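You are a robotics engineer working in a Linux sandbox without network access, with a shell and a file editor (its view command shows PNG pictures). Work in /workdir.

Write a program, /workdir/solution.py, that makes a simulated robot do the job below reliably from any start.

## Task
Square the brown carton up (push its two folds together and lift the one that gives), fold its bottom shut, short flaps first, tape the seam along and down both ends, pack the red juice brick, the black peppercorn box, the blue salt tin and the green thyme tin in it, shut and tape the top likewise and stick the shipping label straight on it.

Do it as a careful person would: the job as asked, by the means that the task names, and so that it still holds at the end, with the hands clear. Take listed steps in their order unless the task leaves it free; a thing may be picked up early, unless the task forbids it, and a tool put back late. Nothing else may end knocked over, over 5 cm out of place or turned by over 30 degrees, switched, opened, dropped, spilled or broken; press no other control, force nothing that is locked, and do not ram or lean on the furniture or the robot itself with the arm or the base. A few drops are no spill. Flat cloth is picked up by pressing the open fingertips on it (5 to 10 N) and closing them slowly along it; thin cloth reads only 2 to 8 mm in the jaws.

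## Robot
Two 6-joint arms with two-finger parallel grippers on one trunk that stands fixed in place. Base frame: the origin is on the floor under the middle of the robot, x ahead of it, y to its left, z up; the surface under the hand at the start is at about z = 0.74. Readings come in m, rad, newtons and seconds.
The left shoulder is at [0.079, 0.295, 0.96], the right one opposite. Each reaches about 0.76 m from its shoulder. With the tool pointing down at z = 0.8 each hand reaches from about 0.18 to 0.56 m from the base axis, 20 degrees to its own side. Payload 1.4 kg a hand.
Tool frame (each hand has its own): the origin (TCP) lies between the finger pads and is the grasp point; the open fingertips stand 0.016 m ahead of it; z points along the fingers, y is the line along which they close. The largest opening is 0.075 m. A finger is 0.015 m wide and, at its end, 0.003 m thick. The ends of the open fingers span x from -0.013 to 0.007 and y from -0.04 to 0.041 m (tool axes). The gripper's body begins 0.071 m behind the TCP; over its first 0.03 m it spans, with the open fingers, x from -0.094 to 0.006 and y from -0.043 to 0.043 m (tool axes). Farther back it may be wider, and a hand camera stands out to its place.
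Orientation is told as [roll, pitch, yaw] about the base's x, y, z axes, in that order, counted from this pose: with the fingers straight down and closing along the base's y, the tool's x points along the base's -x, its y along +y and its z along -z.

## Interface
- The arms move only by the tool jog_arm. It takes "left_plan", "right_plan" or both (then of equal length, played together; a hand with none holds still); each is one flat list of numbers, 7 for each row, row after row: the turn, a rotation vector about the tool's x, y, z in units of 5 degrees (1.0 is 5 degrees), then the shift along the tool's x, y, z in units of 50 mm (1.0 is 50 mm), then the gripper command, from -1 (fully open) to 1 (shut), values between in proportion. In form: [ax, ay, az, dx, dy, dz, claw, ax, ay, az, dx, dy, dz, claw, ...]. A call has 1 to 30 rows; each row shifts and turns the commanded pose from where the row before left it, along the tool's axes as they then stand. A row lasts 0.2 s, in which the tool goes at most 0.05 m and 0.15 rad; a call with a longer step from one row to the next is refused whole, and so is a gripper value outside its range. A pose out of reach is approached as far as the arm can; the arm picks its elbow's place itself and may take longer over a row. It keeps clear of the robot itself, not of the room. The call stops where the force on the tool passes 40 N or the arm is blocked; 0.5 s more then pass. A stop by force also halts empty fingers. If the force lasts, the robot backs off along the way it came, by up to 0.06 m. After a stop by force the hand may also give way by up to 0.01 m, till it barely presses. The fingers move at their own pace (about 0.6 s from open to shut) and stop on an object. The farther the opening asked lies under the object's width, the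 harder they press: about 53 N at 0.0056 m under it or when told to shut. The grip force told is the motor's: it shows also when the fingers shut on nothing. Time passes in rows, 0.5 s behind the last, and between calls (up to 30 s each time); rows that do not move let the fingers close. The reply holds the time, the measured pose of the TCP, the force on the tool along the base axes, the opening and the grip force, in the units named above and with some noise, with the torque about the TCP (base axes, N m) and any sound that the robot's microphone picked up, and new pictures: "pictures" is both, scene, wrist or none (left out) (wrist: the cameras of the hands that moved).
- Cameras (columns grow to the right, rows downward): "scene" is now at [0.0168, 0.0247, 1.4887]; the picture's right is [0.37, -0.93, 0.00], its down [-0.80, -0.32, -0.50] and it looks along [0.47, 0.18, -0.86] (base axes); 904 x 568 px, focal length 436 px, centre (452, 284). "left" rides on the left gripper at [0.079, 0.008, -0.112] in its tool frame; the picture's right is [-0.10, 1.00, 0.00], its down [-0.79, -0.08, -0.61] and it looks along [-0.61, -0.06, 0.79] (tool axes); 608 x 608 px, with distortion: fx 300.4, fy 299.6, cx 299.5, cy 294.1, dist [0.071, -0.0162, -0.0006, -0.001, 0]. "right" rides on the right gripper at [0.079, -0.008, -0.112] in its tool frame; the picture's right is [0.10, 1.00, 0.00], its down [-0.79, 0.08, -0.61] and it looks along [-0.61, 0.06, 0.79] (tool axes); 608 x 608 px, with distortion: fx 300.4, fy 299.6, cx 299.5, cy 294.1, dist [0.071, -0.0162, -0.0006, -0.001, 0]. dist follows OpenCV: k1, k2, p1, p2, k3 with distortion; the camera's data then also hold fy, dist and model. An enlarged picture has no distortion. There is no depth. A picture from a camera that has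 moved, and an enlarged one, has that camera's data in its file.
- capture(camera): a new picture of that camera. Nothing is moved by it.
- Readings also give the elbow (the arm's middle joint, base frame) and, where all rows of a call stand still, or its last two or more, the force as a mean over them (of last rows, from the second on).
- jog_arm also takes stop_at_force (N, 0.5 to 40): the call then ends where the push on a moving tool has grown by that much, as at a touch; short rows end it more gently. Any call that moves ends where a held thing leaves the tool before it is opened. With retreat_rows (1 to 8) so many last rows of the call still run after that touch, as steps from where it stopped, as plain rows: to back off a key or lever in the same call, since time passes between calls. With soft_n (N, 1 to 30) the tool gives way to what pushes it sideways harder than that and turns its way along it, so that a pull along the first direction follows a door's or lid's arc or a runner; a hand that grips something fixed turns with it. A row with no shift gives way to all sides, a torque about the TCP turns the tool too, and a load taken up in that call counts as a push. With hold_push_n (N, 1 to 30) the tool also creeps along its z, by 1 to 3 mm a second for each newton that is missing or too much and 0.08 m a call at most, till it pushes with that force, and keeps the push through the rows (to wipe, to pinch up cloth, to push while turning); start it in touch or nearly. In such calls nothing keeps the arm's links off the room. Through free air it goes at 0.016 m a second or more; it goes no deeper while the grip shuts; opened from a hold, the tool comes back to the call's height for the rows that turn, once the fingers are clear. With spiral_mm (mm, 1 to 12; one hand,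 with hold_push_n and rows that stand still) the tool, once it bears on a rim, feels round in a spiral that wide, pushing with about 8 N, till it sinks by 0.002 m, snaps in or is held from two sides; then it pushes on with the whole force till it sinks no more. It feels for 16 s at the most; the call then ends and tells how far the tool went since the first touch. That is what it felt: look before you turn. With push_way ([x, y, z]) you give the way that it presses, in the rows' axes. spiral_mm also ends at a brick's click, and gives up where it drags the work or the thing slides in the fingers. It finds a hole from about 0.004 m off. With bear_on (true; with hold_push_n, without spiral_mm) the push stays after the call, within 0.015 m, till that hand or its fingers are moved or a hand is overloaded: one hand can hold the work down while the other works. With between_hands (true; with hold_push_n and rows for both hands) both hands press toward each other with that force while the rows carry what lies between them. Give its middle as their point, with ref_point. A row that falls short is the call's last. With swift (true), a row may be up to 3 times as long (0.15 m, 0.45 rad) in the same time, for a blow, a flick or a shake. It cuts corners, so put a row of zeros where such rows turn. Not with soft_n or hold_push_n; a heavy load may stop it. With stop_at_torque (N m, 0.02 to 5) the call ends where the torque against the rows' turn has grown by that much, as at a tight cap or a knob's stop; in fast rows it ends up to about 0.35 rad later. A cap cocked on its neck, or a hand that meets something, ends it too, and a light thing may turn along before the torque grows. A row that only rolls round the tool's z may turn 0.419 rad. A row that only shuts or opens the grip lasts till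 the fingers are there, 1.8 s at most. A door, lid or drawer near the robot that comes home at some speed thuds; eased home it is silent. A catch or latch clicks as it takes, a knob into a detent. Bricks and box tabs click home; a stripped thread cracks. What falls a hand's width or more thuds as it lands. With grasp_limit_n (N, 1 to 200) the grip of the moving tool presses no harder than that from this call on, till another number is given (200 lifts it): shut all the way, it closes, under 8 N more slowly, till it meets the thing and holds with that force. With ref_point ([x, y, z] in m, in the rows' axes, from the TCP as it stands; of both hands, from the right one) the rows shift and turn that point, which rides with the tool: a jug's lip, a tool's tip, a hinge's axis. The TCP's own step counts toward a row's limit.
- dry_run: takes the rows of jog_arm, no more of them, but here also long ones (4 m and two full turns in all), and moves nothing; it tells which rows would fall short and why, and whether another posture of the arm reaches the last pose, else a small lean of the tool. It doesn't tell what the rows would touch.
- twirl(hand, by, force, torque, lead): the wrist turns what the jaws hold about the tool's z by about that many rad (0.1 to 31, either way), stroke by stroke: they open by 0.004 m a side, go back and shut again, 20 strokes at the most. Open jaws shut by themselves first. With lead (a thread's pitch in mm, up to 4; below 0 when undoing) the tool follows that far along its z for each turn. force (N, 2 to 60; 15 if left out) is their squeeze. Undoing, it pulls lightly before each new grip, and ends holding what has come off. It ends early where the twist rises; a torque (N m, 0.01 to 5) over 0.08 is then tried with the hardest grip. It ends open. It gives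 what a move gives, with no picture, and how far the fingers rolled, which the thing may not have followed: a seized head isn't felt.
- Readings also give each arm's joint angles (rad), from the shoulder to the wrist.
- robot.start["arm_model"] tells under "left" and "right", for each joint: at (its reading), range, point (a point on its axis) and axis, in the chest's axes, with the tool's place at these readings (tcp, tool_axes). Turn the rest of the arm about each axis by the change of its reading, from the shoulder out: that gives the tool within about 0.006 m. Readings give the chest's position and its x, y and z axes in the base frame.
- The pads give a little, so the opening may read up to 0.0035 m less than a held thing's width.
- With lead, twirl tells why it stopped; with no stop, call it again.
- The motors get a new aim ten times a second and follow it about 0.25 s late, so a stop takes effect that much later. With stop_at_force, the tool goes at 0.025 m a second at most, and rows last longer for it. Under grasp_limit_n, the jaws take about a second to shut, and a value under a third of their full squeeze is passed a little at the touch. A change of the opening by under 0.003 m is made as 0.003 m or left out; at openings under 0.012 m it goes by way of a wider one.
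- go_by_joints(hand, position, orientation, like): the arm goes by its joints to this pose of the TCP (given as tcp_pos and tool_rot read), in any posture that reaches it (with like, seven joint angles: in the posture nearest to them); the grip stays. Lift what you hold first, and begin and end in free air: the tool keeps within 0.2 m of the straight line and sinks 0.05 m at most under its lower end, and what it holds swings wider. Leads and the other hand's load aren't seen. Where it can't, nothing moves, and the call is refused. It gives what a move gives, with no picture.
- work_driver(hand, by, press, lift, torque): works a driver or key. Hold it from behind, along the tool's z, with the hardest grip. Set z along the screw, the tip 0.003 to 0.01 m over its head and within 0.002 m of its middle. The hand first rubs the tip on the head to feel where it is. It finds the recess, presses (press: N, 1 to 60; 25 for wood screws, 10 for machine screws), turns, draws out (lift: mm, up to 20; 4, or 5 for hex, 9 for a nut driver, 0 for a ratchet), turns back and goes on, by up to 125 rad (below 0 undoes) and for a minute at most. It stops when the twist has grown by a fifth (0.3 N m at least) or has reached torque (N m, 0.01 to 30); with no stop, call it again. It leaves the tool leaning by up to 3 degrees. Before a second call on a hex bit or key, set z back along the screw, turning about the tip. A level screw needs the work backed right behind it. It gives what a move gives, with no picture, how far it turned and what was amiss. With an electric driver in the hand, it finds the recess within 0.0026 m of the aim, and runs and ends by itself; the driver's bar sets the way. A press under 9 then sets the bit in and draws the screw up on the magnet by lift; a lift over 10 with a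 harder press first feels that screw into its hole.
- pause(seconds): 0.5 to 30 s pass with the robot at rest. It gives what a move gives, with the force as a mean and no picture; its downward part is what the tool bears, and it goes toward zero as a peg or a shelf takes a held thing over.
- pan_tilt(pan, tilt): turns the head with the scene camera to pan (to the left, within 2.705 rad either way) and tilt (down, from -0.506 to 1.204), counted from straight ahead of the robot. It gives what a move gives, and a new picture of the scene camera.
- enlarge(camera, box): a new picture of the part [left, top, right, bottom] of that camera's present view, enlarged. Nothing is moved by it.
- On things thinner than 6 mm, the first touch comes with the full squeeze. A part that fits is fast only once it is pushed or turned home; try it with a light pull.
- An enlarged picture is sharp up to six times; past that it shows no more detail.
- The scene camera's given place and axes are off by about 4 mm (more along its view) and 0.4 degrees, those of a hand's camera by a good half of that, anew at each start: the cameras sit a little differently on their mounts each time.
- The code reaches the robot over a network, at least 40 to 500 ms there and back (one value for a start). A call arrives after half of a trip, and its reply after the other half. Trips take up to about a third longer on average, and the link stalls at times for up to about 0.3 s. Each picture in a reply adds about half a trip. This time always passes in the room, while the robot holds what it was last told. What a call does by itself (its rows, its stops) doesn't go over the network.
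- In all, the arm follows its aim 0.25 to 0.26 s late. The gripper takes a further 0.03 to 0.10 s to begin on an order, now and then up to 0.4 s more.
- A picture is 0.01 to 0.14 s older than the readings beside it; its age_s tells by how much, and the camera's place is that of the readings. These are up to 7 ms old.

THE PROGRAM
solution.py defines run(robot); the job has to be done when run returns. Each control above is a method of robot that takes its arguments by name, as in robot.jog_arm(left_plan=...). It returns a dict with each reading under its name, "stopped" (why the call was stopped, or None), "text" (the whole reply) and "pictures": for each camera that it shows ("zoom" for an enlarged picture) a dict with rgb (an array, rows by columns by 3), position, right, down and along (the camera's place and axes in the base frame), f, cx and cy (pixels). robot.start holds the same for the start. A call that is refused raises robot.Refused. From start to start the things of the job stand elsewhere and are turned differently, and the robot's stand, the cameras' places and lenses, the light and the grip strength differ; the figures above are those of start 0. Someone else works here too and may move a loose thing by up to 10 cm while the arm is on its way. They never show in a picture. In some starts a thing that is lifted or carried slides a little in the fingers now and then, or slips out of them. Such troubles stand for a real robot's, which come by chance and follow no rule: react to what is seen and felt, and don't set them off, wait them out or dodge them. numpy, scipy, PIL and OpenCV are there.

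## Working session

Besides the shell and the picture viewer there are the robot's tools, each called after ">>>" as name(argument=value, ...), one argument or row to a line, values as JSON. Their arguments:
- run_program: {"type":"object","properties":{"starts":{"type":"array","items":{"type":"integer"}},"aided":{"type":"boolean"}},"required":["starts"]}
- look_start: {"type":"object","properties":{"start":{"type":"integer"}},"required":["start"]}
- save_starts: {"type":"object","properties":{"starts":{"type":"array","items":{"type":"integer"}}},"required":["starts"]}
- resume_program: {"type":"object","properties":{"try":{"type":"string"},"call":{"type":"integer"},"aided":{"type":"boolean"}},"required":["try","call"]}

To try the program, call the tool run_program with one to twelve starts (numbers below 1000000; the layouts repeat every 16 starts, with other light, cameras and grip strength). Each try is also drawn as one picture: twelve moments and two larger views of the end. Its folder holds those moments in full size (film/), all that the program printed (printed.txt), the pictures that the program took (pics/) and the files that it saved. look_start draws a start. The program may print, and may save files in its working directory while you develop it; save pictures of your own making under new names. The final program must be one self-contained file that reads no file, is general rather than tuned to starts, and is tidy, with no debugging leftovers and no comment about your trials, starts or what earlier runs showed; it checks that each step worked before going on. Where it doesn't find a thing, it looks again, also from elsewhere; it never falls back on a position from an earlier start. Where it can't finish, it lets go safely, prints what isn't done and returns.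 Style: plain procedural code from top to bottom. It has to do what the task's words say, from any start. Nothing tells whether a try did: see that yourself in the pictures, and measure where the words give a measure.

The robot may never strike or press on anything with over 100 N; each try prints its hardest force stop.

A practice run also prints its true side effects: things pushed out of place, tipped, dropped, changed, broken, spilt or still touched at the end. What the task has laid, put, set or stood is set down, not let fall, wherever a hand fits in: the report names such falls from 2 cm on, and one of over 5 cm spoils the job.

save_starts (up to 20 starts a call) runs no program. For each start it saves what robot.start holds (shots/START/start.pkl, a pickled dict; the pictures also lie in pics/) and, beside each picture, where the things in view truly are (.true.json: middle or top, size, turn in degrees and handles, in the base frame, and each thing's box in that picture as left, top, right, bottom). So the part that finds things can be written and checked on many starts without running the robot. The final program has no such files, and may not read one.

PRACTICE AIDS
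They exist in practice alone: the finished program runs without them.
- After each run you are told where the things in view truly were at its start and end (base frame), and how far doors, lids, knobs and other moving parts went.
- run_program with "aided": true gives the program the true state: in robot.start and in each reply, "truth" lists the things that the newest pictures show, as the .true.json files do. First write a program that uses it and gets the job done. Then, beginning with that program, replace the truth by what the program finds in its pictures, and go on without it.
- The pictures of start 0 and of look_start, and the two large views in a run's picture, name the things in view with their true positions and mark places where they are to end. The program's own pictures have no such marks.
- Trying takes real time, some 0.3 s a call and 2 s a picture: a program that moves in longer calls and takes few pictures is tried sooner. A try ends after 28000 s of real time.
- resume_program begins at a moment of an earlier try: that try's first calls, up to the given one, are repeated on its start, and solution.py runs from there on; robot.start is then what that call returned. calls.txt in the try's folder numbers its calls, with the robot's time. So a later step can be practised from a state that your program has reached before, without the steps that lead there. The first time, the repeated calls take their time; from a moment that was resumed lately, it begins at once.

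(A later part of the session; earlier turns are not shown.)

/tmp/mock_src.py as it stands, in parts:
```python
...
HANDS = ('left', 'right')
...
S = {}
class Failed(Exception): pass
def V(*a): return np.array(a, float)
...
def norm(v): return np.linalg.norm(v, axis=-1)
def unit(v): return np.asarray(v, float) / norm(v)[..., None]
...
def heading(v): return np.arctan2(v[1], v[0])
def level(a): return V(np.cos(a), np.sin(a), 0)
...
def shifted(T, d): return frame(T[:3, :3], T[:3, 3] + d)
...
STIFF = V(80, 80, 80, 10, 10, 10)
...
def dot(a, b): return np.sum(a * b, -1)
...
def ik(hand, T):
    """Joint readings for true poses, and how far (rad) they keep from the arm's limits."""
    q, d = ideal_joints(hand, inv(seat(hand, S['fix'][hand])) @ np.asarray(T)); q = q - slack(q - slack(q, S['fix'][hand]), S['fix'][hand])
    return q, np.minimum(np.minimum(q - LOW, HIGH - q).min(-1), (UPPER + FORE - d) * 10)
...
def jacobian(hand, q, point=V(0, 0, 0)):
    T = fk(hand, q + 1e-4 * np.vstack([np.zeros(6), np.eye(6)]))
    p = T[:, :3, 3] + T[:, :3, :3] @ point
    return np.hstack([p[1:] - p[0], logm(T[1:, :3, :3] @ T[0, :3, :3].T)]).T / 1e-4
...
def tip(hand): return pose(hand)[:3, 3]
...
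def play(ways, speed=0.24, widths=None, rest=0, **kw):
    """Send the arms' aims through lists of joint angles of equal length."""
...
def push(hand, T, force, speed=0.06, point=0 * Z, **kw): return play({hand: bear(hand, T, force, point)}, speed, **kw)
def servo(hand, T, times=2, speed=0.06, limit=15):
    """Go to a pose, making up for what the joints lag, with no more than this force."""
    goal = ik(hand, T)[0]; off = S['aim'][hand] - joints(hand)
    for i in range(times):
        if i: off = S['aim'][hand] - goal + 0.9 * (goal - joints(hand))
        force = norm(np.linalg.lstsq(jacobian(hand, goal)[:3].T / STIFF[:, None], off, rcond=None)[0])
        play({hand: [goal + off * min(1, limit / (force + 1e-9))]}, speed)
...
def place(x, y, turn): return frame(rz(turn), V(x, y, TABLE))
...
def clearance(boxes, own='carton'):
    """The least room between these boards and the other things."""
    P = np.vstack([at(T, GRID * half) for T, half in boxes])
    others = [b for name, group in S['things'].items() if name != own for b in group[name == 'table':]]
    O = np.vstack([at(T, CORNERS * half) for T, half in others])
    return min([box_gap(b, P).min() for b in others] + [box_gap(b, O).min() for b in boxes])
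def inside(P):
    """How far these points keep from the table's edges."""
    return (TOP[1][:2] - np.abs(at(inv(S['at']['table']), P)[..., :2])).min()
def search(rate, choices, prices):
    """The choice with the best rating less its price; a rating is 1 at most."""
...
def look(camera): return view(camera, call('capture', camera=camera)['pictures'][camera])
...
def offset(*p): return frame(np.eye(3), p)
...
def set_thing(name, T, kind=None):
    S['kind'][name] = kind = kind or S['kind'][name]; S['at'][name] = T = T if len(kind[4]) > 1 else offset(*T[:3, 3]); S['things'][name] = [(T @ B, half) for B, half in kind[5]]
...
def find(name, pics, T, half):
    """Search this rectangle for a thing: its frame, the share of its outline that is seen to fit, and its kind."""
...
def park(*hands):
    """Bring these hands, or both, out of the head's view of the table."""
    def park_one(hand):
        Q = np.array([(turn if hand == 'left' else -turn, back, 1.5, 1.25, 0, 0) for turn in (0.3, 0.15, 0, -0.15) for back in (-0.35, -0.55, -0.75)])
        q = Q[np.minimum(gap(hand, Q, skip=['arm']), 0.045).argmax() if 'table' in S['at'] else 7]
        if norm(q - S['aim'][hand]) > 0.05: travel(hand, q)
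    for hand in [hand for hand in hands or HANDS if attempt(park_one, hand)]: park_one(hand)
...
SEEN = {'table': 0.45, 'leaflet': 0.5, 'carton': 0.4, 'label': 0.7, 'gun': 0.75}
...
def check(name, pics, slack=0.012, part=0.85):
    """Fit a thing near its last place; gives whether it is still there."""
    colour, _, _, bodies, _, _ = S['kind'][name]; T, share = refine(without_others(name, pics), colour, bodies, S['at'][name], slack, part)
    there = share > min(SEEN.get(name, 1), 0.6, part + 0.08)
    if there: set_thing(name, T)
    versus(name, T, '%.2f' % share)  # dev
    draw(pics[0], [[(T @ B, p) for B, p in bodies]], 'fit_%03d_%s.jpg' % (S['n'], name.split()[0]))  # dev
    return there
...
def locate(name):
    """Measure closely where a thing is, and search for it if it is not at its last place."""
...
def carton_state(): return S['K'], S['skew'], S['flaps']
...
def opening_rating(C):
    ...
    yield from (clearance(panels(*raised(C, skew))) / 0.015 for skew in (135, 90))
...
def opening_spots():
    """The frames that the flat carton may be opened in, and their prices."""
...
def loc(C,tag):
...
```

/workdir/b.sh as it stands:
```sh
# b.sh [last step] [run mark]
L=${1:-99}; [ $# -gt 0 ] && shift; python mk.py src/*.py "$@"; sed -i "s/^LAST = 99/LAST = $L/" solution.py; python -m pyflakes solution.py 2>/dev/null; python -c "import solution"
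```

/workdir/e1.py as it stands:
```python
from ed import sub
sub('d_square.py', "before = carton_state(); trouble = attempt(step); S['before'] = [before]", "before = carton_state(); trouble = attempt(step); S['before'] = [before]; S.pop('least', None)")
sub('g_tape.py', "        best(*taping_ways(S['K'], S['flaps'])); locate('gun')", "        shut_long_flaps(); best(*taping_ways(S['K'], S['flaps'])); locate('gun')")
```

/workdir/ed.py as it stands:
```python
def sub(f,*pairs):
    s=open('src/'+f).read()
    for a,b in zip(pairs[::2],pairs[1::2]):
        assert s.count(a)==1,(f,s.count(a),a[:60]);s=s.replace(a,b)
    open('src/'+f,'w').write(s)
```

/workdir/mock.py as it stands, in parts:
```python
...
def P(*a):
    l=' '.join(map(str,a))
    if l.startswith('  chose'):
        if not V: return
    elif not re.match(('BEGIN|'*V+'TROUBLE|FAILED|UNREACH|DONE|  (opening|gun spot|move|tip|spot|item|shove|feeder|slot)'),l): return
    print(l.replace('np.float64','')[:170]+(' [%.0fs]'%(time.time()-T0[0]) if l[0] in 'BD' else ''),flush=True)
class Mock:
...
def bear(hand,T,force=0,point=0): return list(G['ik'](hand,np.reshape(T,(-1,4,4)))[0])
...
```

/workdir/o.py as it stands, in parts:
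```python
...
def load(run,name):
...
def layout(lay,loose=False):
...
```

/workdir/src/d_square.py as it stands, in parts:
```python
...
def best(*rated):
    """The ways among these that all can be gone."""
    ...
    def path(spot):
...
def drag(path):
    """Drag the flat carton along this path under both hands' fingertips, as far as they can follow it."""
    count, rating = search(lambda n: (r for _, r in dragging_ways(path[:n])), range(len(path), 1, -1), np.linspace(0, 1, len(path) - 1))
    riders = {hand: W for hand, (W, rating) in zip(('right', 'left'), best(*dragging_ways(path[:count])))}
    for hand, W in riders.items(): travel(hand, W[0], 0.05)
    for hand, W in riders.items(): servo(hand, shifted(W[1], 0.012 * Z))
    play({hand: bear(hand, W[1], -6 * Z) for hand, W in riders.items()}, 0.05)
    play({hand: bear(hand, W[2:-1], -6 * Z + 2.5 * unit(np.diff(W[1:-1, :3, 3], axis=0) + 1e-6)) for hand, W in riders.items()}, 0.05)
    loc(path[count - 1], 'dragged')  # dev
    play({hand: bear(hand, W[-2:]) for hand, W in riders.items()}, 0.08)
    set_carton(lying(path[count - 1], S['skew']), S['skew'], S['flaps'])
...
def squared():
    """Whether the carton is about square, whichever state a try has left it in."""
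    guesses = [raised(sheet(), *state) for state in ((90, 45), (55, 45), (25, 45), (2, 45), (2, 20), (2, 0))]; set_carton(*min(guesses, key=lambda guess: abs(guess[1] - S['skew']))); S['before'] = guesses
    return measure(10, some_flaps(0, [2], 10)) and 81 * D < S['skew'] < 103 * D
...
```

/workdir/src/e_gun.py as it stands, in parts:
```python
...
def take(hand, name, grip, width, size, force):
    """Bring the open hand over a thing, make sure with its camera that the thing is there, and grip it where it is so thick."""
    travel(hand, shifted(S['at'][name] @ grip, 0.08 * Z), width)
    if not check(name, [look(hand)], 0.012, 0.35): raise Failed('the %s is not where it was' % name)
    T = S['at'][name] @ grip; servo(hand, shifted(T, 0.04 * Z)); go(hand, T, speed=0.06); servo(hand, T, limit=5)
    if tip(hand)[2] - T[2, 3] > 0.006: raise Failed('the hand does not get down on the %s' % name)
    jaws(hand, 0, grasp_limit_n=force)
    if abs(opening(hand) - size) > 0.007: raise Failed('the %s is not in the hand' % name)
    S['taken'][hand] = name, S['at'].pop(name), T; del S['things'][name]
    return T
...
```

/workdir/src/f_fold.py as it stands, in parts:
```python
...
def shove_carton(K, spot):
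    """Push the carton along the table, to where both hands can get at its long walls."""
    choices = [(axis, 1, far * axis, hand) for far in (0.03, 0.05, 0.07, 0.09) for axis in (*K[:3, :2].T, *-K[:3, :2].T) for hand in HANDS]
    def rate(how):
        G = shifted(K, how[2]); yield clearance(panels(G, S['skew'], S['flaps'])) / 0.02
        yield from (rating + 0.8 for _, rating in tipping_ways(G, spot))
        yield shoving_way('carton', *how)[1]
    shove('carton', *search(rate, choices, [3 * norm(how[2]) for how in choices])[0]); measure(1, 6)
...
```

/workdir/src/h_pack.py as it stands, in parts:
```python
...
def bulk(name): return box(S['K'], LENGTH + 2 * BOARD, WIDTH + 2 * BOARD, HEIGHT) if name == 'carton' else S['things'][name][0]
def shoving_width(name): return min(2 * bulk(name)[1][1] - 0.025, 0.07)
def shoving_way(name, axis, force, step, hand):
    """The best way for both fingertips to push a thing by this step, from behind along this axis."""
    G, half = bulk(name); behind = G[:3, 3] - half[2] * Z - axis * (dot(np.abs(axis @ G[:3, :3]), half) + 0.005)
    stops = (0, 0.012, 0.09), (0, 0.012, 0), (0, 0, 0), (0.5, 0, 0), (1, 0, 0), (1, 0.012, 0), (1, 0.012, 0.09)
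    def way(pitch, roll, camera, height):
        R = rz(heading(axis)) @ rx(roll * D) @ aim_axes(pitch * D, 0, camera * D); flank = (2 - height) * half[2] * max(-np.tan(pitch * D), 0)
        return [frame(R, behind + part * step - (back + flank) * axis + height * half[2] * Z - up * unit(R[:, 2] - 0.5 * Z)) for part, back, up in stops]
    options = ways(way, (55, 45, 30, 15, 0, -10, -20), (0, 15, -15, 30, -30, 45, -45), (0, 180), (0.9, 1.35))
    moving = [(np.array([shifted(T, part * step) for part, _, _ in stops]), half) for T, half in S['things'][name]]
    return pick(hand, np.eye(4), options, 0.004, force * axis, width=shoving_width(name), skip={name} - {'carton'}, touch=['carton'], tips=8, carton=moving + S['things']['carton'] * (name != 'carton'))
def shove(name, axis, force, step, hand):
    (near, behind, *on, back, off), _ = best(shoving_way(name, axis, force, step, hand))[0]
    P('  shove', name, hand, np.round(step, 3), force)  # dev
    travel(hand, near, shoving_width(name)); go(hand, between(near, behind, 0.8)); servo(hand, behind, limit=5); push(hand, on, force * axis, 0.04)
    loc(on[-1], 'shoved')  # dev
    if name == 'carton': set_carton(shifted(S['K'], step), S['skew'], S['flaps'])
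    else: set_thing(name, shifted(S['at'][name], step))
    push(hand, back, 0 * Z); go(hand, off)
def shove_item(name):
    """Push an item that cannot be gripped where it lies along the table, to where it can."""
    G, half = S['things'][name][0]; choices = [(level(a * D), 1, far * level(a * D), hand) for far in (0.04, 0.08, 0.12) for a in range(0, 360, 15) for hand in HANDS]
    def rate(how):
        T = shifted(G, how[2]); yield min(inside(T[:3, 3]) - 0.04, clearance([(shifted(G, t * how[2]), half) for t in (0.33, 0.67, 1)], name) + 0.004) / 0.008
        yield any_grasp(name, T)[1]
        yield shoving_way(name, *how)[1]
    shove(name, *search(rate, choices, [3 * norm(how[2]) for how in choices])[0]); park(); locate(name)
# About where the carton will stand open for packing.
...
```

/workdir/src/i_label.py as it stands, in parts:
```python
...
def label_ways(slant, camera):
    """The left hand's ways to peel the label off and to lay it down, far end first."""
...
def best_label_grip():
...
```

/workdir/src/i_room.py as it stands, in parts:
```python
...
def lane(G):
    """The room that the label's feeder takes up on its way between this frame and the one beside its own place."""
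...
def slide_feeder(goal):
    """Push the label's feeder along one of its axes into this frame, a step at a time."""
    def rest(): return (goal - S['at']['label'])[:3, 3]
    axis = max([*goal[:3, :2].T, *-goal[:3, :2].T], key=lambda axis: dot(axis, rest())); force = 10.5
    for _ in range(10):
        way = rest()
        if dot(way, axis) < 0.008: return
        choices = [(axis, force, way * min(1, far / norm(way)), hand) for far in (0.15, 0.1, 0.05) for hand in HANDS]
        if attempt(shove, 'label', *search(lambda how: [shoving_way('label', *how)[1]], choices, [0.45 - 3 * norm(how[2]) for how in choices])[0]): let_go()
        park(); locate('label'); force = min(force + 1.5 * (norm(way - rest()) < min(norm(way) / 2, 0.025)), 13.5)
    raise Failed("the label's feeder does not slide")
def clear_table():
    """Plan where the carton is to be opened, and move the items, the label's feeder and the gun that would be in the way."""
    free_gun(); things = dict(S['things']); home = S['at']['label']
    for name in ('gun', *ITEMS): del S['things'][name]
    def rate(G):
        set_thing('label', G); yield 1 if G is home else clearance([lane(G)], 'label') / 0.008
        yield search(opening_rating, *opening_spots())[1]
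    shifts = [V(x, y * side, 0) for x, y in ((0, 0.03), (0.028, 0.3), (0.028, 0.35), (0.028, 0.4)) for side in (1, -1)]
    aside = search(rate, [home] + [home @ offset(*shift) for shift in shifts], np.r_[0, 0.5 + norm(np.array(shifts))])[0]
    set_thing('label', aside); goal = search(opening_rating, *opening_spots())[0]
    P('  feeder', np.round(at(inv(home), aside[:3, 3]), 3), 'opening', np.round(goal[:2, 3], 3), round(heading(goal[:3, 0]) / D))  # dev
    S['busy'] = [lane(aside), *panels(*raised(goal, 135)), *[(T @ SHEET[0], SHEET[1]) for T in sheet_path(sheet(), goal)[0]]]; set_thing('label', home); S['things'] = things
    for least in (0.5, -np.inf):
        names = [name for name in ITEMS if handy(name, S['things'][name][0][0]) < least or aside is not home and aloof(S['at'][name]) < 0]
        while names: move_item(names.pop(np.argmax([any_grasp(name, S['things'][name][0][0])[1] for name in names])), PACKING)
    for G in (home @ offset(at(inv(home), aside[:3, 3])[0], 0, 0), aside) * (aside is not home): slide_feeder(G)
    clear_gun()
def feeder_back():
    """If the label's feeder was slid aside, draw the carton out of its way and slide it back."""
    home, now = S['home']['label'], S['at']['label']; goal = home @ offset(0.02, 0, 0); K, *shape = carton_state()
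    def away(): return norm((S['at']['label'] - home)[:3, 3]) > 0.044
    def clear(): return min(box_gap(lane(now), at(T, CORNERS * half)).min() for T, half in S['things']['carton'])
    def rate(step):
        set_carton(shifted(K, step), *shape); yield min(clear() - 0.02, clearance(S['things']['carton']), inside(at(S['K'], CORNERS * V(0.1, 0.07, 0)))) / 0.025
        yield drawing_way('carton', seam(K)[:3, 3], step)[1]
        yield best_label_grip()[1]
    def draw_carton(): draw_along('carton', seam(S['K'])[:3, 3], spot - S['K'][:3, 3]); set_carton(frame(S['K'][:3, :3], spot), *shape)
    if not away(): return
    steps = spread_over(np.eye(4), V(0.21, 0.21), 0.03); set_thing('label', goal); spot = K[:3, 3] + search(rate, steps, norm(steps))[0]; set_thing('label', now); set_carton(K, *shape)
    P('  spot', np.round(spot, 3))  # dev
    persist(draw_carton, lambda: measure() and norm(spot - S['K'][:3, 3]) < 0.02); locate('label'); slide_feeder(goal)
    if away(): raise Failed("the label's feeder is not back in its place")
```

View /workdir/m.png

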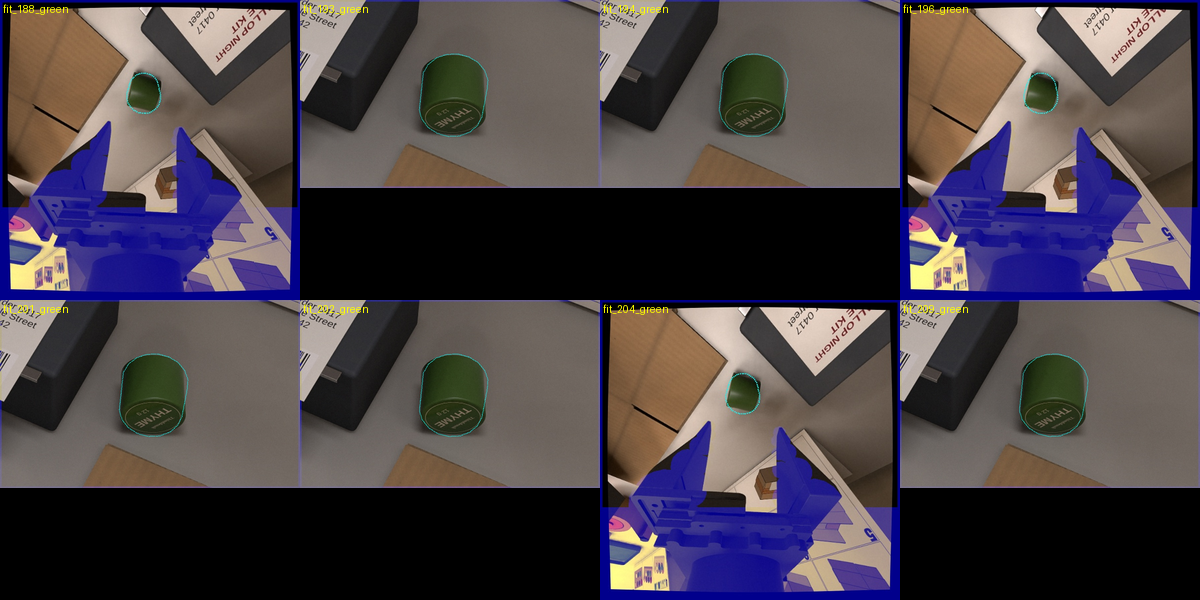

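```bash
cd /workdir && cat > e_.py <<'E'
from ed import sub
sub('e_gun.py',
"""    if not check(name, [look(hand)], 0.012, 0.35): raise Failed('the %s is not where it was' % name)
""", """    pics = [look(hand)]
    if not check(name, pics, 0.012, 0.35):
        G, share, kind = find(name, pics, S['at'][name], V(0.04, 0.04))
        if share > SEEN.get(name, 0.6): set_thing(name, G, kind)
        raise Failed('the %s does not lie as it did' % name)
""")
sub('h_pack.py',
"""servo(hand, behind, limit=5); push(hand, on, force * axis, 0.04)
    loc(on[-1], 'shoved')  # dev
""", """servo(hand, behind, limit=5); part = 0.7
    for T in on:
        push(hand, T, part * force * axis, 0.04)
        while part < 1.25 and dot(T[:3, 3] - tip(hand), axis) > 0.004: part += 0.12; push(hand, T, part * force * axis, 0.04)
    loc(on[-1], 'shoved')  # dev
""",
'''def shove(name, axis, force, step, hand):
''', '''def shove(name, axis, force, step, hand):
    """Push a thing along the table with about this force, harder while it lags."""
''',
"choices = [(level(a * D), 1, far", "choices = [(level(a * D), 2, far")
sub('f_fold.py', "choices = [(axis, 1, far * axis, hand)", "choices = [(axis, 2, far * axis, hand)")
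sub('i_room.py',
"key=lambda axis: dot(axis, rest())); force = 10.5", "key=lambda axis: dot(axis, rest()))",
"choices = [(axis, force, way * min(1, far / norm(way)), hand)", "choices = [(axis, 15, way * min(1, far / norm(way)) + 0.004 * axis, hand)",
"park(); locate('label'); force = min(force + 1.5 * (norm(way - rest()) < min(norm(way) / 2, 0.025)), 13.5)", "park(); locate('label')")
E
python e_.py; cat > x43.py <<'E'
from o import *
def lm(tag):
    s=pickle.loads(pickle.load(open('/tmp/mark_%s.pkl'%tag,'rb')))[0];S.update(s)
lm('8_s2');home=S['home']['label']
def lag(hand,W,F): return [round(float(np.abs(F @ jacobian(hand, q)[:3] / STIFF).max()),2) for q in ik(hand,W[[2,4]])[0]]
for x,y,ax,far in ((0,0,X,0.03),(0.028,0,-Y,0.15),(0.028,-0.1,-Y,0.1),(0.028,-0.15,-Y,0.15),(0.028,-0.25,-Y,0.1),(0.028,-0.3,-Y,0.05),(0.028,-0.35,Y,0.15),(0.028,-0.2,Y,0.15),(0.028,-0.1,Y,0.1)):
    set_thing('label',home@offset(x,y,0));a=home[:3,:3]@ax
    for hand in HANDS:
        S['quiet']=True;W,r=shoving_way('label',a,15,a*far,hand);print(x,y,ax,far,hand,round(r,1),lag(hand,W,15*a) if r>-5 else '', np.round(W[2][:3,2],2))
# layout 2
layout('2');home=S['at']['label'];S['home']['label']=home
for sh in ((0,0),(0,-0.03),(0,0.03),(0.03,0),(0.025,-0.025),(0.028,-0.1),(0.028,-0.15),(0.028,-0.2),(0,-0.1),(0,-0.15),(0,0.1),(0,0.15),(0.1,0),(0.07,0)):
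    G=home@offset(*sh,0);set_thing('label',G);C,r=search(opening_rating,*opening_spots())
    print(sh,'lane',round(clearance([lane(G)],'label'),3),np.round(C[:2,3],3),round(heading(C[:3,0])/D),round(r,2),[round(float(v),1) for v in opening_rating(C)],flush=True)
E
python x43.py
```

```text
0 0 [1. 0. 0.] 0.03 left -0.3 [0.2, 0.2] [ 0.87 -0.29 -0.41]
0 0 [1. 0. 0.] 0.03 right 1.0 [0.15, 0.14] [ 0.5  -0.5  -0.71]
0.028 0 [-0. -1. -0.] 0.15 left -1.4 [0.27, 0.27] [ 0.5  -0.5  -0.71]
0.028 0 [-0. -1. -0.] 0.15 right -1.9 [0.29, 0.28] [ 0.62 -0.37 -0.7 ]
0.028 -0.1 [-0. -1. -0.] 0.1 left -0.3 [0.2, 0.2] [ 0.08 -0.79 -0.61]
0.028 -0.1 [-0. -1. -0.] 0.1 right -1.7 [0.28, 0.27] [ 0.5  -0.5  -0.71]
0.028 -0.15 [-0. -1. -0.] 0.15 left -0.3 [0.2, 0.2] [ 0.08 -0.79 -0.61]
0.028 -0.15 [-0. -1. -0.] 0.15 right -1.1 [0.27, 0.25] [ 0.3  -0.66 -0.68]
0.028 -0.25 [-0. -1. -0.] 0.1 left -0.9 [0.24, 0.23] [-0.14 -0.85 -0.5 ]
0.028 -0.25 [-0. -1. -0.] 0.1 right -0.3 [0.23, 0.21] [ 0.08 -0.79 -0.61]
0.028 -0.3 [-0. -1. -0.] 0.05 left -0.9 [0.23, 0.23] [-0.14 -0.85 -0.5 ]
0.028 -0.3 [-0. -1. -0.] 0.05 right -0.3 [0.22, 0.21] [ 0.08 -0.79 -0.61]
0.028 -0.35 [0. 1. 0.] 0.15 left -267.2  [ 0.23 -0.71 -0.66]
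0.028 -0.35 [0. 1. 0.] 0.15 right 0.1 [0.18, 0.2] [ 0.35  0.36 -0.87]
0.028 -0.2 [0. 1. 0.] 0.15 left -250.9  [ 0.23 -0.71 -0.66]
0.028 -0.2 [0. 1. 0.] 0.15 right 0.2 [0.21, 0.16] [ 0.47  0.69 -0.55]
0.028 -0.1 [0. 1. 0.] 0.1 left -1.6 [0.27, 0.28] [ 0.37 -0.61 -0.7 ]
0.028 -0.1 [0. 1. 0.] 0.1 right 0.4 [0.16, 0.16] [ 0.37  0.78 -0.5 ]
(0, 0) lane 0.057 [ 0.48 -0.08] -8 0.0 [0.0, 0.1, 0.1, 0.5, 0.4, 1.0, 1.0]
(0, -0.03) lane 0.027 [ 0.44 -0.13] 0 0.0 [0.0, 0.3, 0.1, 0.1, 1.0, 0.2, 1.0]
(0, 0.03) lane 0.057 [ 0.44 -0.13] 0 0.08 [0.9, 0.9, 0.9, 0.1, 1.0, 0.2, 1.0]
(0.03, 0) lane 0.057 [ 0.48 -0.08] -8 0.11 [0.2, 0.1, 0.8, 0.5, 0.4, 1.0, 1.0]
(0.025, -0.025) lane 0.032 [ 0.46 -0.08] 0 0.0 [0.0, 1.4, 1.4, 0.2, 1.0, 1.0, 1.0]
(0.028, -0.1) lane -0.001 [ 0.48 -0.03] 32 -0.07 [-0.1, 2.5, 4.1, 0.7, 1.0, 0.6, 1.0]
(0.028, -0.15) lane -0.001 [ 0.5  -0.03] 24 0.08 [0.4, 0.1, 2.6, 0.3, 1.0, 1.0, 1.0]
(0.028, -0.2) lane -0.001 [ 0.48  -0.055] 16 0.83 [0.8, 1.0, 4.4, 1.0, 1.0, 1.0, 1.0]
(0, -0.1) lane 0.003 [ 0.48  -0.105] -8 -0.33 [-0.3, 0.5, -0.1, 0.2, 0.3, 1.0, 1.0]
(0, -0.15) lane -0.007 [ 0.5  -0.03] 24 -0.14 [-0.1, 0.1, 2.6, 0.3, 0.8, 1.0, 1.0]
(0, 0.1) lane 0.057 [ 0.46  -0.105] 8 1 [1.7, 1.7, 1.8, 1.0, 1.0, 1.0, 1.0]
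(0, 0.15) lane 0.02 [ 0.48 -0.08] 8 1 [2.1, 1.2, 2.6, 1.0, 1.0, 1.0, 1.0]
(0.1, 0) lane 0.057 [ 0.46  -0.105] 8 1 [1.6, 3.3, 5.4, 1.0, 1.0, 1.0, 1.0]
(0.07, 0) lane 0.057 [ 0.44  -0.105] 8 1 [1.4, 4.2, 4.4, 1.0, 1.0, 1.0, 1.0]
```

```bash
cd /workdir && awk '/BEGIN squaring/{n=1} n' runs/114_start82/log.txt | sed 's/np.float64//g; s/  */ /g' | grep -v "^#\|^sync\| l \[" | cut -c1-210 | head -60
```

```text
BEGIN squaring the carton up 197 369
 shares [0.94]
 == measured 0.94 front wall err [-0. 1. -0.] K [ 0.294 -0.261 0.746] long axis 13.2 skew 1.8 [[0, 0, 0, 0], [0, 0, 0, 0]]
 T ([0.367, -0.245, 0.742], -167.0, 0) 
STEP open_carton 199 369
 search 0.0 price 0.52
 search 0.0 price 0.52
 opening spot [ 0.48 -0.08] -8 0.0
 chose right [-1, 0, 114, 48] -0.0813 {'reach': ((0.08), 5, [0.8, -0.8, 3.0, 0.6, -0.2, 0.5]), 'plate': ((-0.038), 5), 'self': ((-0.081), 3)}
 chose left [-0.1, 26, -30, -90] -0.0611 {'reach': ((0.02), 0, [-1.1, 1.4, 0.4, 1.0, -0.3, -0.9]), 'arm': ((-0.061), 1), 'self': ((0.02), 1)}
 chose left [-0.108, -0.064, 48, -12, 90] 0.008 {}
 chose left [50, -45, 180, -0.06] -1.0841 {'reach': ((-0.84), 2, [-0.6, 1.4, 0.2, 1.4, -0.9, 1.4]), 'table': ((0.003), 1), 'plate': ((0.008), 1), 'carton': ((-0.016), 1)}
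 search 1.0 price 0.00
 search 0.85 price 0.33
 chose right [array([ 0.09, -0.12, 0. ]), 0, -135] 0.015 {}
 chose left [array([-0.09, -0.03, 0. ]), 14, 90] 0.0128 {'arm': ((0.013), 11)}
 T dragged ([0.452, -0.134, 0.742], -125.0, 0) 
 shares [0.95]
 == measured 0.95 front wall err [-1. 0. -0.] K [ 0.409 -0.195 0.746] long axis 55.0 skew 2.0 [[0, 0, 0, 0], [0, 0, 0, 0]]
 T ([0.453, -0.134, 0.742], -125.0, 0) 
 chose right [-1, -12, 90, 48] -0.069 {'reach': ((0.09), 11, [0.6, 0.9, 0.7, 1.4, -0.0, -0.3]), 'self': ((-0.069), 1)}
 chose left [-0.07, 26, -30, 180] 0.0026 {'reach': ((0.16), 0, [-0.9, 1.2, 0.7, 0.8, -0.1, 0.1]), 'arm': ((0.003), 0)}
 chose left [-0.098, -0.064, 42, -24, 90] 0.008 {}
 chose left [40, -45, -120, -0.03] -0.0047 {'table': ((-0.004), 2), 'carton': ((-0.005), 1)}
 search 0.0 price 0.00
 search 1 price 0.00
 chose right [array([ 0. , -0.21, 0. ]), 0, 180] 0.015 {}
 chose left [array([-0.09 , 0.065, 0. ]), 0, 135] 0.015 {}
 T dragged ([0.473, -0.089, 0.742], -102.0, 0) 
 shares [0.94]
 == measured 0.94 front wall err [-1. 1. -0.] K [ 0.456 -0.161 0.747] long axis 77.7 skew 2.4 [[0, 0, 0, 0], [0, 0, 0, 0]]
 T ([0.473, -0.089, 0.742], -102.0, 0) 
 chose right [-1, -12, 90, 48] -0.0129 {'reach': ((0.07), 11, [0.7, 0.9, 0.7, 1.5, -0.0, -0.6]), 'self': ((-0.013), 1)}
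 chose left [-0.07, 26, -30, 180] 0.013 {'reach': ((0.14), 0, [-0.9, 1.2, 0.7, 0.8, 0.0, -0.2]), 'arm': ((0.013), 1)}
 chose left [-0.098, -0.064, 42, -24, 90] 0.008 {}
 chose left [45, -45, -90, -0.06] 0.008 {}
 search 1 price 0.00
 search 1 price 0.00
 chose right [array([ 0. , -0.21, 0. ]), 0, 180] 0.015 {}
 chose left [array([-0.09 , 0.065, 0. ]), 0, 180] 0.015 {}
 T dragged ([0.473, -0.088, 0.742], -102.0, 0) 
 shares [0.94]
 == measured 0.94 front wall err [-1. 1. -0.] K [ 0.456 -0.161 0.747] long axis 77.7 skew 2.5 [[0, 0, 0, 0], [0, 0, 0, 0]]
 T ([0.473, -0.088, 0.742], -102.0, 0) 
 chose right [-1, -12, 90, 48] -0.013 {'reach': ((0.07), 11, [0.7, 0.9, 0.7, 1.5, -0.0, -0.6]), 'self': ((-0.013), 1)}
 chose left [-0.07, 26, -30, 180] 0.0129 {'reach': ((0.14), 0, [-0.9, 1.2, 0.7, 0.8, 0.0, -0.2]), 'arm': ((0.013), 1)}
 chose left [-0.098, -0.064, 42, -24, 90] 0.008 {}
 chose left [45, -45, -90, -0.06] 0.008 {}
 chose right [-1, -12, 90, 48] -0.013 {'reach': ((0.07), 11, [0.7, 0.9, 0.7, 1.5, -0.0, -0.6]), 'self': ((-0.013), 1)}
 chose left [-0.07, 26, -30, 180] 0.0129 {'reach': ((0.14), 0, [-0.9, 1.2, 0.7, 0.8, 0.0, -0.2]), 'arm': ((0.013), 1)}
 chose left [-0.098, -0.064, 42, -24, 90] 0.008 {}
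 chose left [45, -45, -90, -0.06] 0.008 {}
TROUBLE the hands cannot reach that
 shares [0.9 0.34 0.48 0.9 0.9 0.94 0.94]
 == measured 0.90 front wall err [-1. 1. -0.] K [ 0.456 -0.161 0.747] long axis 77.7 skew 2.5 [[0, 0, -44, 0], [0, 0, 0, 0]]
 T ([0.473, -0.088, 0.742], -102.0, 0) 
STEP open_carton 242 468
 search 0.0 price 0.32
 search 0.0 price 0.32
 opening spot [ 0.48 -0.08] -8 0.0
```

```bash
cd /workdir && cat > x43.py <<'E'
from o import *
layout('2');home=S['at']['label'];S['home']['label']=home
print([round(float(v),1) for v in opening_rating(place(0.473,-0.088,-12*D))])
for sh in ((0.04,0),(0.035,0.02),(0.028,0.028),(0.02,0.035),(0,0.04)):
    G=home@offset(*sh,0);set_thing('label',G)
    spots=[place(*p) for p in itertools.product(np.arange(0.42, 0.51, 0.01), np.arange(-0.14, -0.06, 0.0125), np.arange(-12, 13, 4) * D)]
    C,r=search(opening_rating,spots,np.zeros(len(spots)))
    print(sh,np.round(C[:2,3],3),round(heading(C[:3,0])/D),round(r,2),[round(float(v),1) for v in opening_rating(C)],flush=True)
E
python x43.py
```

```text
[0.0, 0.5, 0.1, -0.3, 0.4, 1.0, 1.0]
(0.04, 0) [ 0.45  -0.128] 0 0.71 [1.1, 2.5, 0.9, 0.7, 1.0, 1.0, 1.0]
(0.035, 0.02) [ 0.45  -0.115] 4 1 [1.0, 2.7, 1.1, 1.0, 1.0, 1.0, 1.0]
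(0.028, 0.028) [ 0.44  -0.115] 8 1 [1.1, 2.9, 1.2, 1.0, 1.0, 1.0, 1.0]
(0.02, 0.035) [ 0.45  -0.128] 4 0.96 [1.0, 1.2, 1.2, 1.0, 1.0, 1.0, 1.0]
(0, 0.04) [ 0.45  -0.128] 0 0.68 [0.7, 0.7, 0.7, 0.7, 1.0, 1.0, 1.0]
```

```bash
cd /workdir && cat > e_.py <<'E'
from ed import sub
sub('d_square.py',
"""    loc(path[count - 1], 'dragged')  # dev
""", """    pulls = dict.fromkeys(HANDS, 0)
    for _ in range(4):
        lags = {hand: (W[-2][:3, 3] - tip(hand)) * V(1, 1, 0) for hand, W in riders.items()}
        if max(map(norm, lags.values())) < 0.004: break
        pulls = {hand: pulls[hand] + unit(lag) * min(250 * norm(lag), 2) for hand, lag in lags.items()}
        play({hand: bear(hand, W[-2], -6 * Z + 2.5 * unit((W[-2] - W[-3])[:3, 3] + 1e-6) + pulls[hand]) for hand, W in riders.items()}, 0.05)
    loc(path[count - 1], 'dragged')  # dev
""",
"key=lambda guess: abs(guess[1] - S['skew'])))", "key=lambda guess: abs(guess[1] - S['skew']) + abs(guess[2] - S['flaps']).max() / 10))")
sub('i_room.py',
"for x, y in ((0, 0.03), (0.028, 0.3)", "for x, y in ((0.027, 0.027), (0.028, 0.3)",
"if dot(way, axis) < 0.008: return", "if dot(way, axis) < 0.005: return",
"choices = [(axis, 15, way * min(1, far / norm(way)) + 0.004 * axis, hand)", "choices = [(axis + 0.3 * Z, 11.5, way * min(1, far / norm(way)) + 0.004 * axis, hand)",
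"[:3, 3]) > 0.044", "[:3, 3]) > 0.047")
sub('h_pack.py',
'''def shoving_way(name, axis, force, step, hand):
    """The best way for both fingertips to push a thing by this step, from behind along this axis."""
    G, half = bulk(name);''', '''def shoving_way(name, force, step, hand):
    """The best way for both fingertips to push a thing by this step, with this force from behind."""
    G, half = bulk(name); axis = unit(force * V(1, 1, 0));''',
"0.004, force * axis, width", "0.004, force, width",
"(0.9, 1.35))", "(0.7, 1, 1.35))",
"def shove(name, axis, force, step, hand):", "def shove(name, force, step, hand):",
"best(shoving_way(name, axis, force, step, hand))", "best(shoving_way(name, force, step, hand))",
"np.round(step, 3), force)", "np.round(step, 3), round(_, 1))",
"        push(hand, T, part * force * axis, 0.04)\n", "        push(hand, T, part * force, 0.04)\n",
"while part < 1.25 and dot(T[:3, 3] - tip(hand), axis) > 0.004: part += 0.12; push(hand, T, part * force * axis, 0.04)", "while part < 1.35 and dot(T[:3, 3] - tip(hand), unit(step)) > 0.004: part += 0.12; push(hand, T, part * force, 0.04)",
"choices = [(level(a * D), 2, far * level(a * D), hand)", "choices = [(2 * level(a * D), far * level(a * D), hand)",
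"T = shifted(G, how[2]); yield min(inside(T[:3, 3]) - 0.04, clearance([(shifted(G, t * how[2]), half)", "T = shifted(G, how[1]); yield min(inside(T[:3, 3]) - 0.04, clearance([(shifted(G, t * how[1]), half)",
"[3 * norm(how[2]) for how in choices])[0]); park()", "[3 * norm(how[1]) for how in choices])[0]); park()")
sub('f_fold.py', "choices = [(axis, 2, far * axis, hand)", "choices = [(2 * axis, far * axis, hand)", "G = shifted(K, how[2])", "G = shifted(K, how[1])", "[3 * norm(how[2]) for", "[3 * norm(how[1]) for")
sub('i_room.py', "(axis + 0.3 * Z, 11.5, way", "(11.5 * axis + 3.5 * Z, way", "0.45 - 3 * norm(how[2])", "0.45 - 3 * norm(how[1])",
'''"""Push the label's feeder along one of its axes into this frame, a step at a time."""''', '''"""Push the label's feeder along one of its axes into this frame, a step at a time; pushing a little upward eases it."""''')
E
python e_.py; (python mock.py 111_start82 s1 99 > /tmp/m2.out 2>&1 &) ; (time python mock.py 111_start89 s1 99) 2>&1 | grep -v "item\|slot"; cat /tmp/m2.out
```

```text
  feeder [ 0.028 -0.35   0.   ] opening [ 0.42  -0.005] 32
  shove label right [ 0.023 -0.023  0.   ] 1.0
   low shove [-0.5]
  shove label left [-0.11  -0.108  0.   ] -0.5
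   low shove [-0.1]
  shove label left [-0.11  -0.108  0.   ] -0.1
   low shove [0.0]
  shove label right [-0.033 -0.032  0.   ] 0.0
  opening [ 0.42  -0.005] 32 0.96 []
  gun spot [-0.001 -0.508] -1 0.66 ready 0.8
  opening spot [ 0.42  -0.005] 32 0.96
  move left [ 0.405 -0.025  0.868] 155 0.88
  shove carton left [-0.013 -0.027 -0.   ] 1.0
   low tip_over [2.3, 0.2, 0.8]
  tip [0.37 0.  ] 0.19999999999999996
  move left [ 0.435 -0.045  0.795] 155 0.54
   low bend_flap [1.0, -0.2]
TROUBLE the hands cannot reach that
   low bend_flap [1.0, -0.2]
  spot [0.435 0.045 0.795]
   low shove [0.2]
  shove label right [0.106 0.112 0.   ] 0.2
  shove label right [0.037 0.039 0.   ] 1.0
  shove label right [0.103 0.109 0.   ] 0.5
DONE [179s]

real	2m59.881s
user	2m48.177s
sys	0m9.608s
  feeder [0.027 0.027 0.   ] opening [ 0.46 -0.13] 0
  item red juice brick right [ 0.42  -0.029] [ 0.326 -0.529] (0, 0.5, 0) 0.84
  item blue salt tin right [ 0.503 -0.12 ] [ 0.274 -0.759] (0, 0.5, 0) 1
  item green thyme tin right [ 0.652 -0.038] [ 0.026 -0.548] (40, 0.5, 0) 0.5
   low carry_item [0.3]
  item black peppercorn box right [ 0.574 -0.088] [ 0.114 -0.636] (-24, 0.5, 14) 0.31
   low shove [-0.1]
  shove label right [ 0.024 -0.019  0.   ] -0.1
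   low shove [0.2]
  shove label right [0.016 0.027 0.   ] 0.2
  opening [ 0.46 -0.13] 0 0.95 []
  gun spot [ 0.165 -0.555] -43 0.6 ready -68.1
  opening spot [ 0.46 -0.13] 0 0.95
   low move_carton [0.1]
  move left [ 0.405 -0.065  0.868] 155 0.13
  move left [ 0.405 -0.065  0.868] 155 1.0
  gun spot [ 0.194 -0.467] 39 1 ready 1.0
   low tip_over [2.0, 0.2, 0.8]
  tip [ 0.43 -0.02] 0.19999999999999996
  move left [ 0.45  -0.025  0.795] 160 0.9
  move left [ 0.45  -0.025  0.795] 160 0.9
  slot red juice brick [-0.05   0.034  0.   ] 0.84 right (0, 0.5, 0) 1
  slot black peppercorn box [-0.05  -0.034  0.   ] 0.91 right (15, 0.5, 0) 0.8
  slot blue salt tin [0.035 0.034 0.   ] 0.98 right (15, 0.5, 0) 0.98
  slot green thyme tin [ 0.035 -0.034  0.   ] 0.51 right (15, 0.5, 0) 0.58
   low lay_label [-1.1, 1.0]
TROUBLE the hands cannot reach that
DONE [122s]
```

```bash
cd /workdir && cat src/i_label.py; cat > x43.py <<'E'
from o import *
def lm(tag):
    s=pickle.loads(pickle.load(open('/tmp/mark_%s.pkl'%tag,'rb')))[0];S.update(s)
lm('2_s12');home=S['home']['label'];S['quiet']=False
for sh in ((0,0),(0.027,0.027),(0,0.04)):
    set_thing('label',home@offset(*sh,0));S['quiet']=True;g,r=best_label_grip();S['quiet']=False;print(sh,r);list(label_ways(g))
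E
python x43.py
```

```text
# ---- the label
def label_grip(lean, slant, camera, x, z):
    """A pose in the label's frame with the jaws on its near end, slanted to its length."""
    return tool(lean, slant, camera, 0.016 - LABEL[0] / 2 + x, 0, z)
def label_spot():
    """The frame that the label is to have on the left half of the top."""
    return seam(S['K']) @ frame(rz(np.pi), -0.032 * Y)
def label_ways(slant, camera):
    """The left hand's ways to peel the label off and to lay it down, far end first."""
    free = LABEL[0] - 0.016; peel = (-0.045, 0), (0, 0), (-0.005, 0.03), (-0.03, 0.09)
    lay = [(free - np.sqrt(free ** 2 - min(z, 0.05) ** 2), z) for z in (0.075, 0.05, 0.035, 0.02, 0.006)] + [(-0.04, 0.015)]
    yield pick('left', S['at']['label'], ways(lambda lean: [label_grip(lean, slant, camera, *p) for p in peel], (70, 65, 60, 52)), 0.01, width=0.03, touch=['label'])
    yield pick('left', label_spot(), ways(lambda lean: [label_grip(lean, slant, camera, *p) for p in lay], (62, 56, 50)), 0.006, width=0, touch=['carton'])
def best_label_grip():
    grips = list(itertools.product(range(-45, 46, 5), (90, -90))); del S['things']['label'][1:]
    return search(lambda how: (r for _, r in label_ways(*how)), grips, [abs(slant) / 60 for slant, _ in grips])
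def dabs(*places):
    """The right hand's poses over and on these places of the label."""
    options = ways(lambda lean, toward, camera: [tool(lean, toward, camera, x, y, z) for x, y in places for z in (0.025, 0)], (12, 5), (90, 45, 0, 135), range(0, 360, 45))
    return best(pick('right', label_spot(), options, 0.015, width=0.03, touch=['carton']))[0][0].reshape(-1, 2, 4, 4)
def lay_label():
    """Peel the label off its feeder, lay it on the carton, and hold it there while the fingers let go."""
    locate('label'); slant, camera = best_label_grip()[0]; ((near, grip, *lift), _), ((above, *lay, off), _) = best(*label_ways(slant, camera))
    travel('left', near, 0.03); servo('left', near); was = S['at']['label']; pic = close_up(was[:3, 3], 0.1)
    if in_view('label', pic) and (not check('label', [pic], 0.012, 0.5) or norm((S['at']['label'] - was)[:3, 3]) > 0.006): raise Failed('the label is not where it was')
    del S['things']['label'][1:]; go('left', grip, speed=0.05); servo('left', grip, limit=5); jaws('left', 0); go('left', *lift, speed=0.06)
    lab('lifted')  # dev
    carry('left', np.eye(4), np.array([(x, 0, z, 0.03) for x in (-0.015, 0.015) for z in (0.04, 0.07)])); travel('left', above, speed=0.15); carry('left', None, None); servo('left', above)
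    lab('above')  # dev
    if check('label', [close_up(was[:3, 3], 0.1)]): raise Failed('the label has stayed on its feeder')
    R = axes(above[:3, 2], label_spot()[:3, :3] @ level((90 + slant) * D))[:, [2, 0, 1]] @ ry(5 * D) @ rz(-slant * D); held = frame(R, tip('left')) @ offset(LABEL[0] / 2 - 0.016, 0, 0)
    T, share = refine([close_up(held[:3, 3], 0.12)], 'white', KINDS['label'][3], held, 0.02, 0.5)
    P('  label held', round(share, 2), np.round(at(inv(held), T[:3, 3]), 3), round(heading((inv(held) @ T)[:3, 0]) / D, 1))  # dev
    if share > 0.6: *lay, off = held @ inv(T) @ np.array([*lay, off])
    go('left', *lay, speed=0.04); servo('left', lay[-1], limit=5); (over, hold), = dabs((0.035, 0))
    lab('laid')  # dev
    travel('right', over, 0.03); servo('right', shifted(hold, 0.012 * Z)); push('right', hold, -6 * Z)
    play({'left': bear('left', shifted(lay[-1], 0.004 * Z))}, widths={'left': 0.014}); go('left', off, speed=0.04); park('left'); lift_off('right', hold, 0.03 * Z)
    lab('free')  # dev
def label_lies():
    """Look whether the label lies straight on the top."""
    measure(); goal = label_spot(); T, share = refine([close_up(goal[:3, 3], 0.14)], 'white', KINDS['label'][3], goal, 0.02)
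    P('  label lies', round(share, 2), np.round(at(inv(goal), T[:3, 3]), 3), round(heading((inv(goal) @ T)[:3, 0]) / D, 1))  # dev
    return share > 0.5 and norm((T - goal)[:3, 0]) < 10 * D
def stick_label():
    persist(lay_label, label_lies); spots = dabs(*[(x, y) for x in (0.035, 0, -0.035) for y in (0.015, -0.015)]); travel('right', spots[0][0], 0.03)
    for over, on in spots: go('right', over); push('right', on, -5 * Z); push('right', over, 0 * Z)
    lab('dabbed')  # dev
    if not label_lies(): raise Failed('the label does not lie straight')
def lab(tag):  # dev
    T = label_spot(); t = truth().get('shipping label')
    P('   label', tag, t and (np.round(at(inv(T), t['centre']), 3), round(t['yaw'] + 90 - heading(T[:3, 0]) / D), t['tilt'], t['foot_top_z']), 'tip', np.round(at(inv(T), tip('left')), 3), np.round(felt('left'), 1), opening('left'))
(0, 0) 0.08462232543237774Traceback (most recent call last):
  File "/workdir/x43.py", line 6, in <module>
    set_thing('label',home@offset(*sh,0));S['quiet']=True;g,r=best_label_grip();S['quiet']=False;print(sh,r);list(label_ways(g))
                                                                                                                  ~~~~~~~~~~^^^
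TypeError: label_ways() missing 1 required positional argument: 'camera'
```

```bash
cd /workdir && cat > x43.py <<'E'
from o import *
def lm(tag):
    s=pickle.loads(pickle.load(open('/tmp/mark_%s.pkl'%tag,'rb')))[0];S.update(s)
lm('2_s12');home=S['home']['label'];S['quiet']=False
for sh in ((0,0),(0.027,0.027),(0,0.04)):
    set_thing('label',home@offset(*sh,0));S['quiet']=True;g,r=best_label_grip();S['quiet']=False;print(sh,g,r);list(label_ways(*g))
set_thing('label',home@offset(0.027,0.027,0));del S['things']['label'][1:]
for sl in range(-45,46,10):
  for cam in (90,-90):
    S['quiet']=True;print(sl,cam,[round(float(r),1) for _,r in label_ways(sl,cam)])
lm('111_start89_s12');S['quiet']=True;g,r=best_label_grip();S['quiet']=False;print(g,r);list(label_ways(*g))
E
python x43.py
```

```text
(0, 0) (15, 90) 0.08462232543237774
  chose left [65] 0.0008 {'carton': ((0.001), 0)}
  chose left [62] 0.006 {}
(0.027, 0.027) (-10, 90) -1.243595139131188
  chose left [65] -0.0124 {'carton': ((-0.012), 0)}
  chose left [62] 0.006 {}
(0, 0.04) (0, 90) -1.0937321143627068
  chose left [52] -0.0109 {'carton': ((-0.011), 0)}
  chose left [62] 0.006 {}
-45 90 [-100.1, 1.0]
-45 -90 [-107.3, 1.0]
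-35 90 [-1.4, 1.0]
-35 -90 [-104.2, 1.0]
-25 90 [-1.6, 1.0]
-25 -90 [-101.6, 1.0]
-15 90 [-1.3, 1.0]
-15 -90 [-1.6, 1.0]
-5 90 [-1.6, 1.0]
-5 -90 [-1.5, 1.0]
5 90 [-1.4, 1.0]
5 -90 [-1.5, 1.0]
15 90 [-100.3, 1.0]
15 -90 [-1.4, -167.2]
25 90 [-102.7, 1.0]
25 -90 [-1.8, -171.3]
35 90 [-105.5, 1.0]
35 -90 [-1.6, -176.7]
45 90 [-108.9, 1.0]
45 -90 [-101.2, -182.2]
(10, 90) 1
  chose left [60] 0.01 {}
  chose left [62] 0.006 {}
```

```bash
cd /workdir && for d in runs/107_start*; do awk '/STEP lay_label/{n=1} n&&/search/{printf "%s ", $2; exit}' $d/log.txt; done; echo; cat > e_.py <<'E'
from ed import sub
sub('i_room.py',
'''    """If the label's feeder was slid aside, draw the carton out of its way and slide it back."""
    home, now = S['home']['label'], S['at']['label']; goal = home @ offset(0.02, 0, 0); K, *shape = carton_state()
''', '''    """Draw the carton out of the way to the label if need be, and slide the label's feeder back if it is far from its place."""
    home, now = S['home']['label'], S['at']['label']; K, *shape = carton_state()
''',
"    if not away(): return\n    steps", "    if not away() and best_label_grip()[1] > -0.2: return\n    goal = home @ offset(0.02, 0, 0) if away() else now\n    steps",
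"locate('label'); slide_feeder(goal)\n    if away(): raise", "locate('label')\n    if away(): slide_feeder(goal)\n    if away(): raise")
E
python e_.py; FROM=s11 python mock.py 111_start82 s1 99; sh b.sh
```

```text
1 1 1 1 1 1 1 1 1 1 1 
  spot [ 0.36  -0.175  0.795]
DONE [3s]
```

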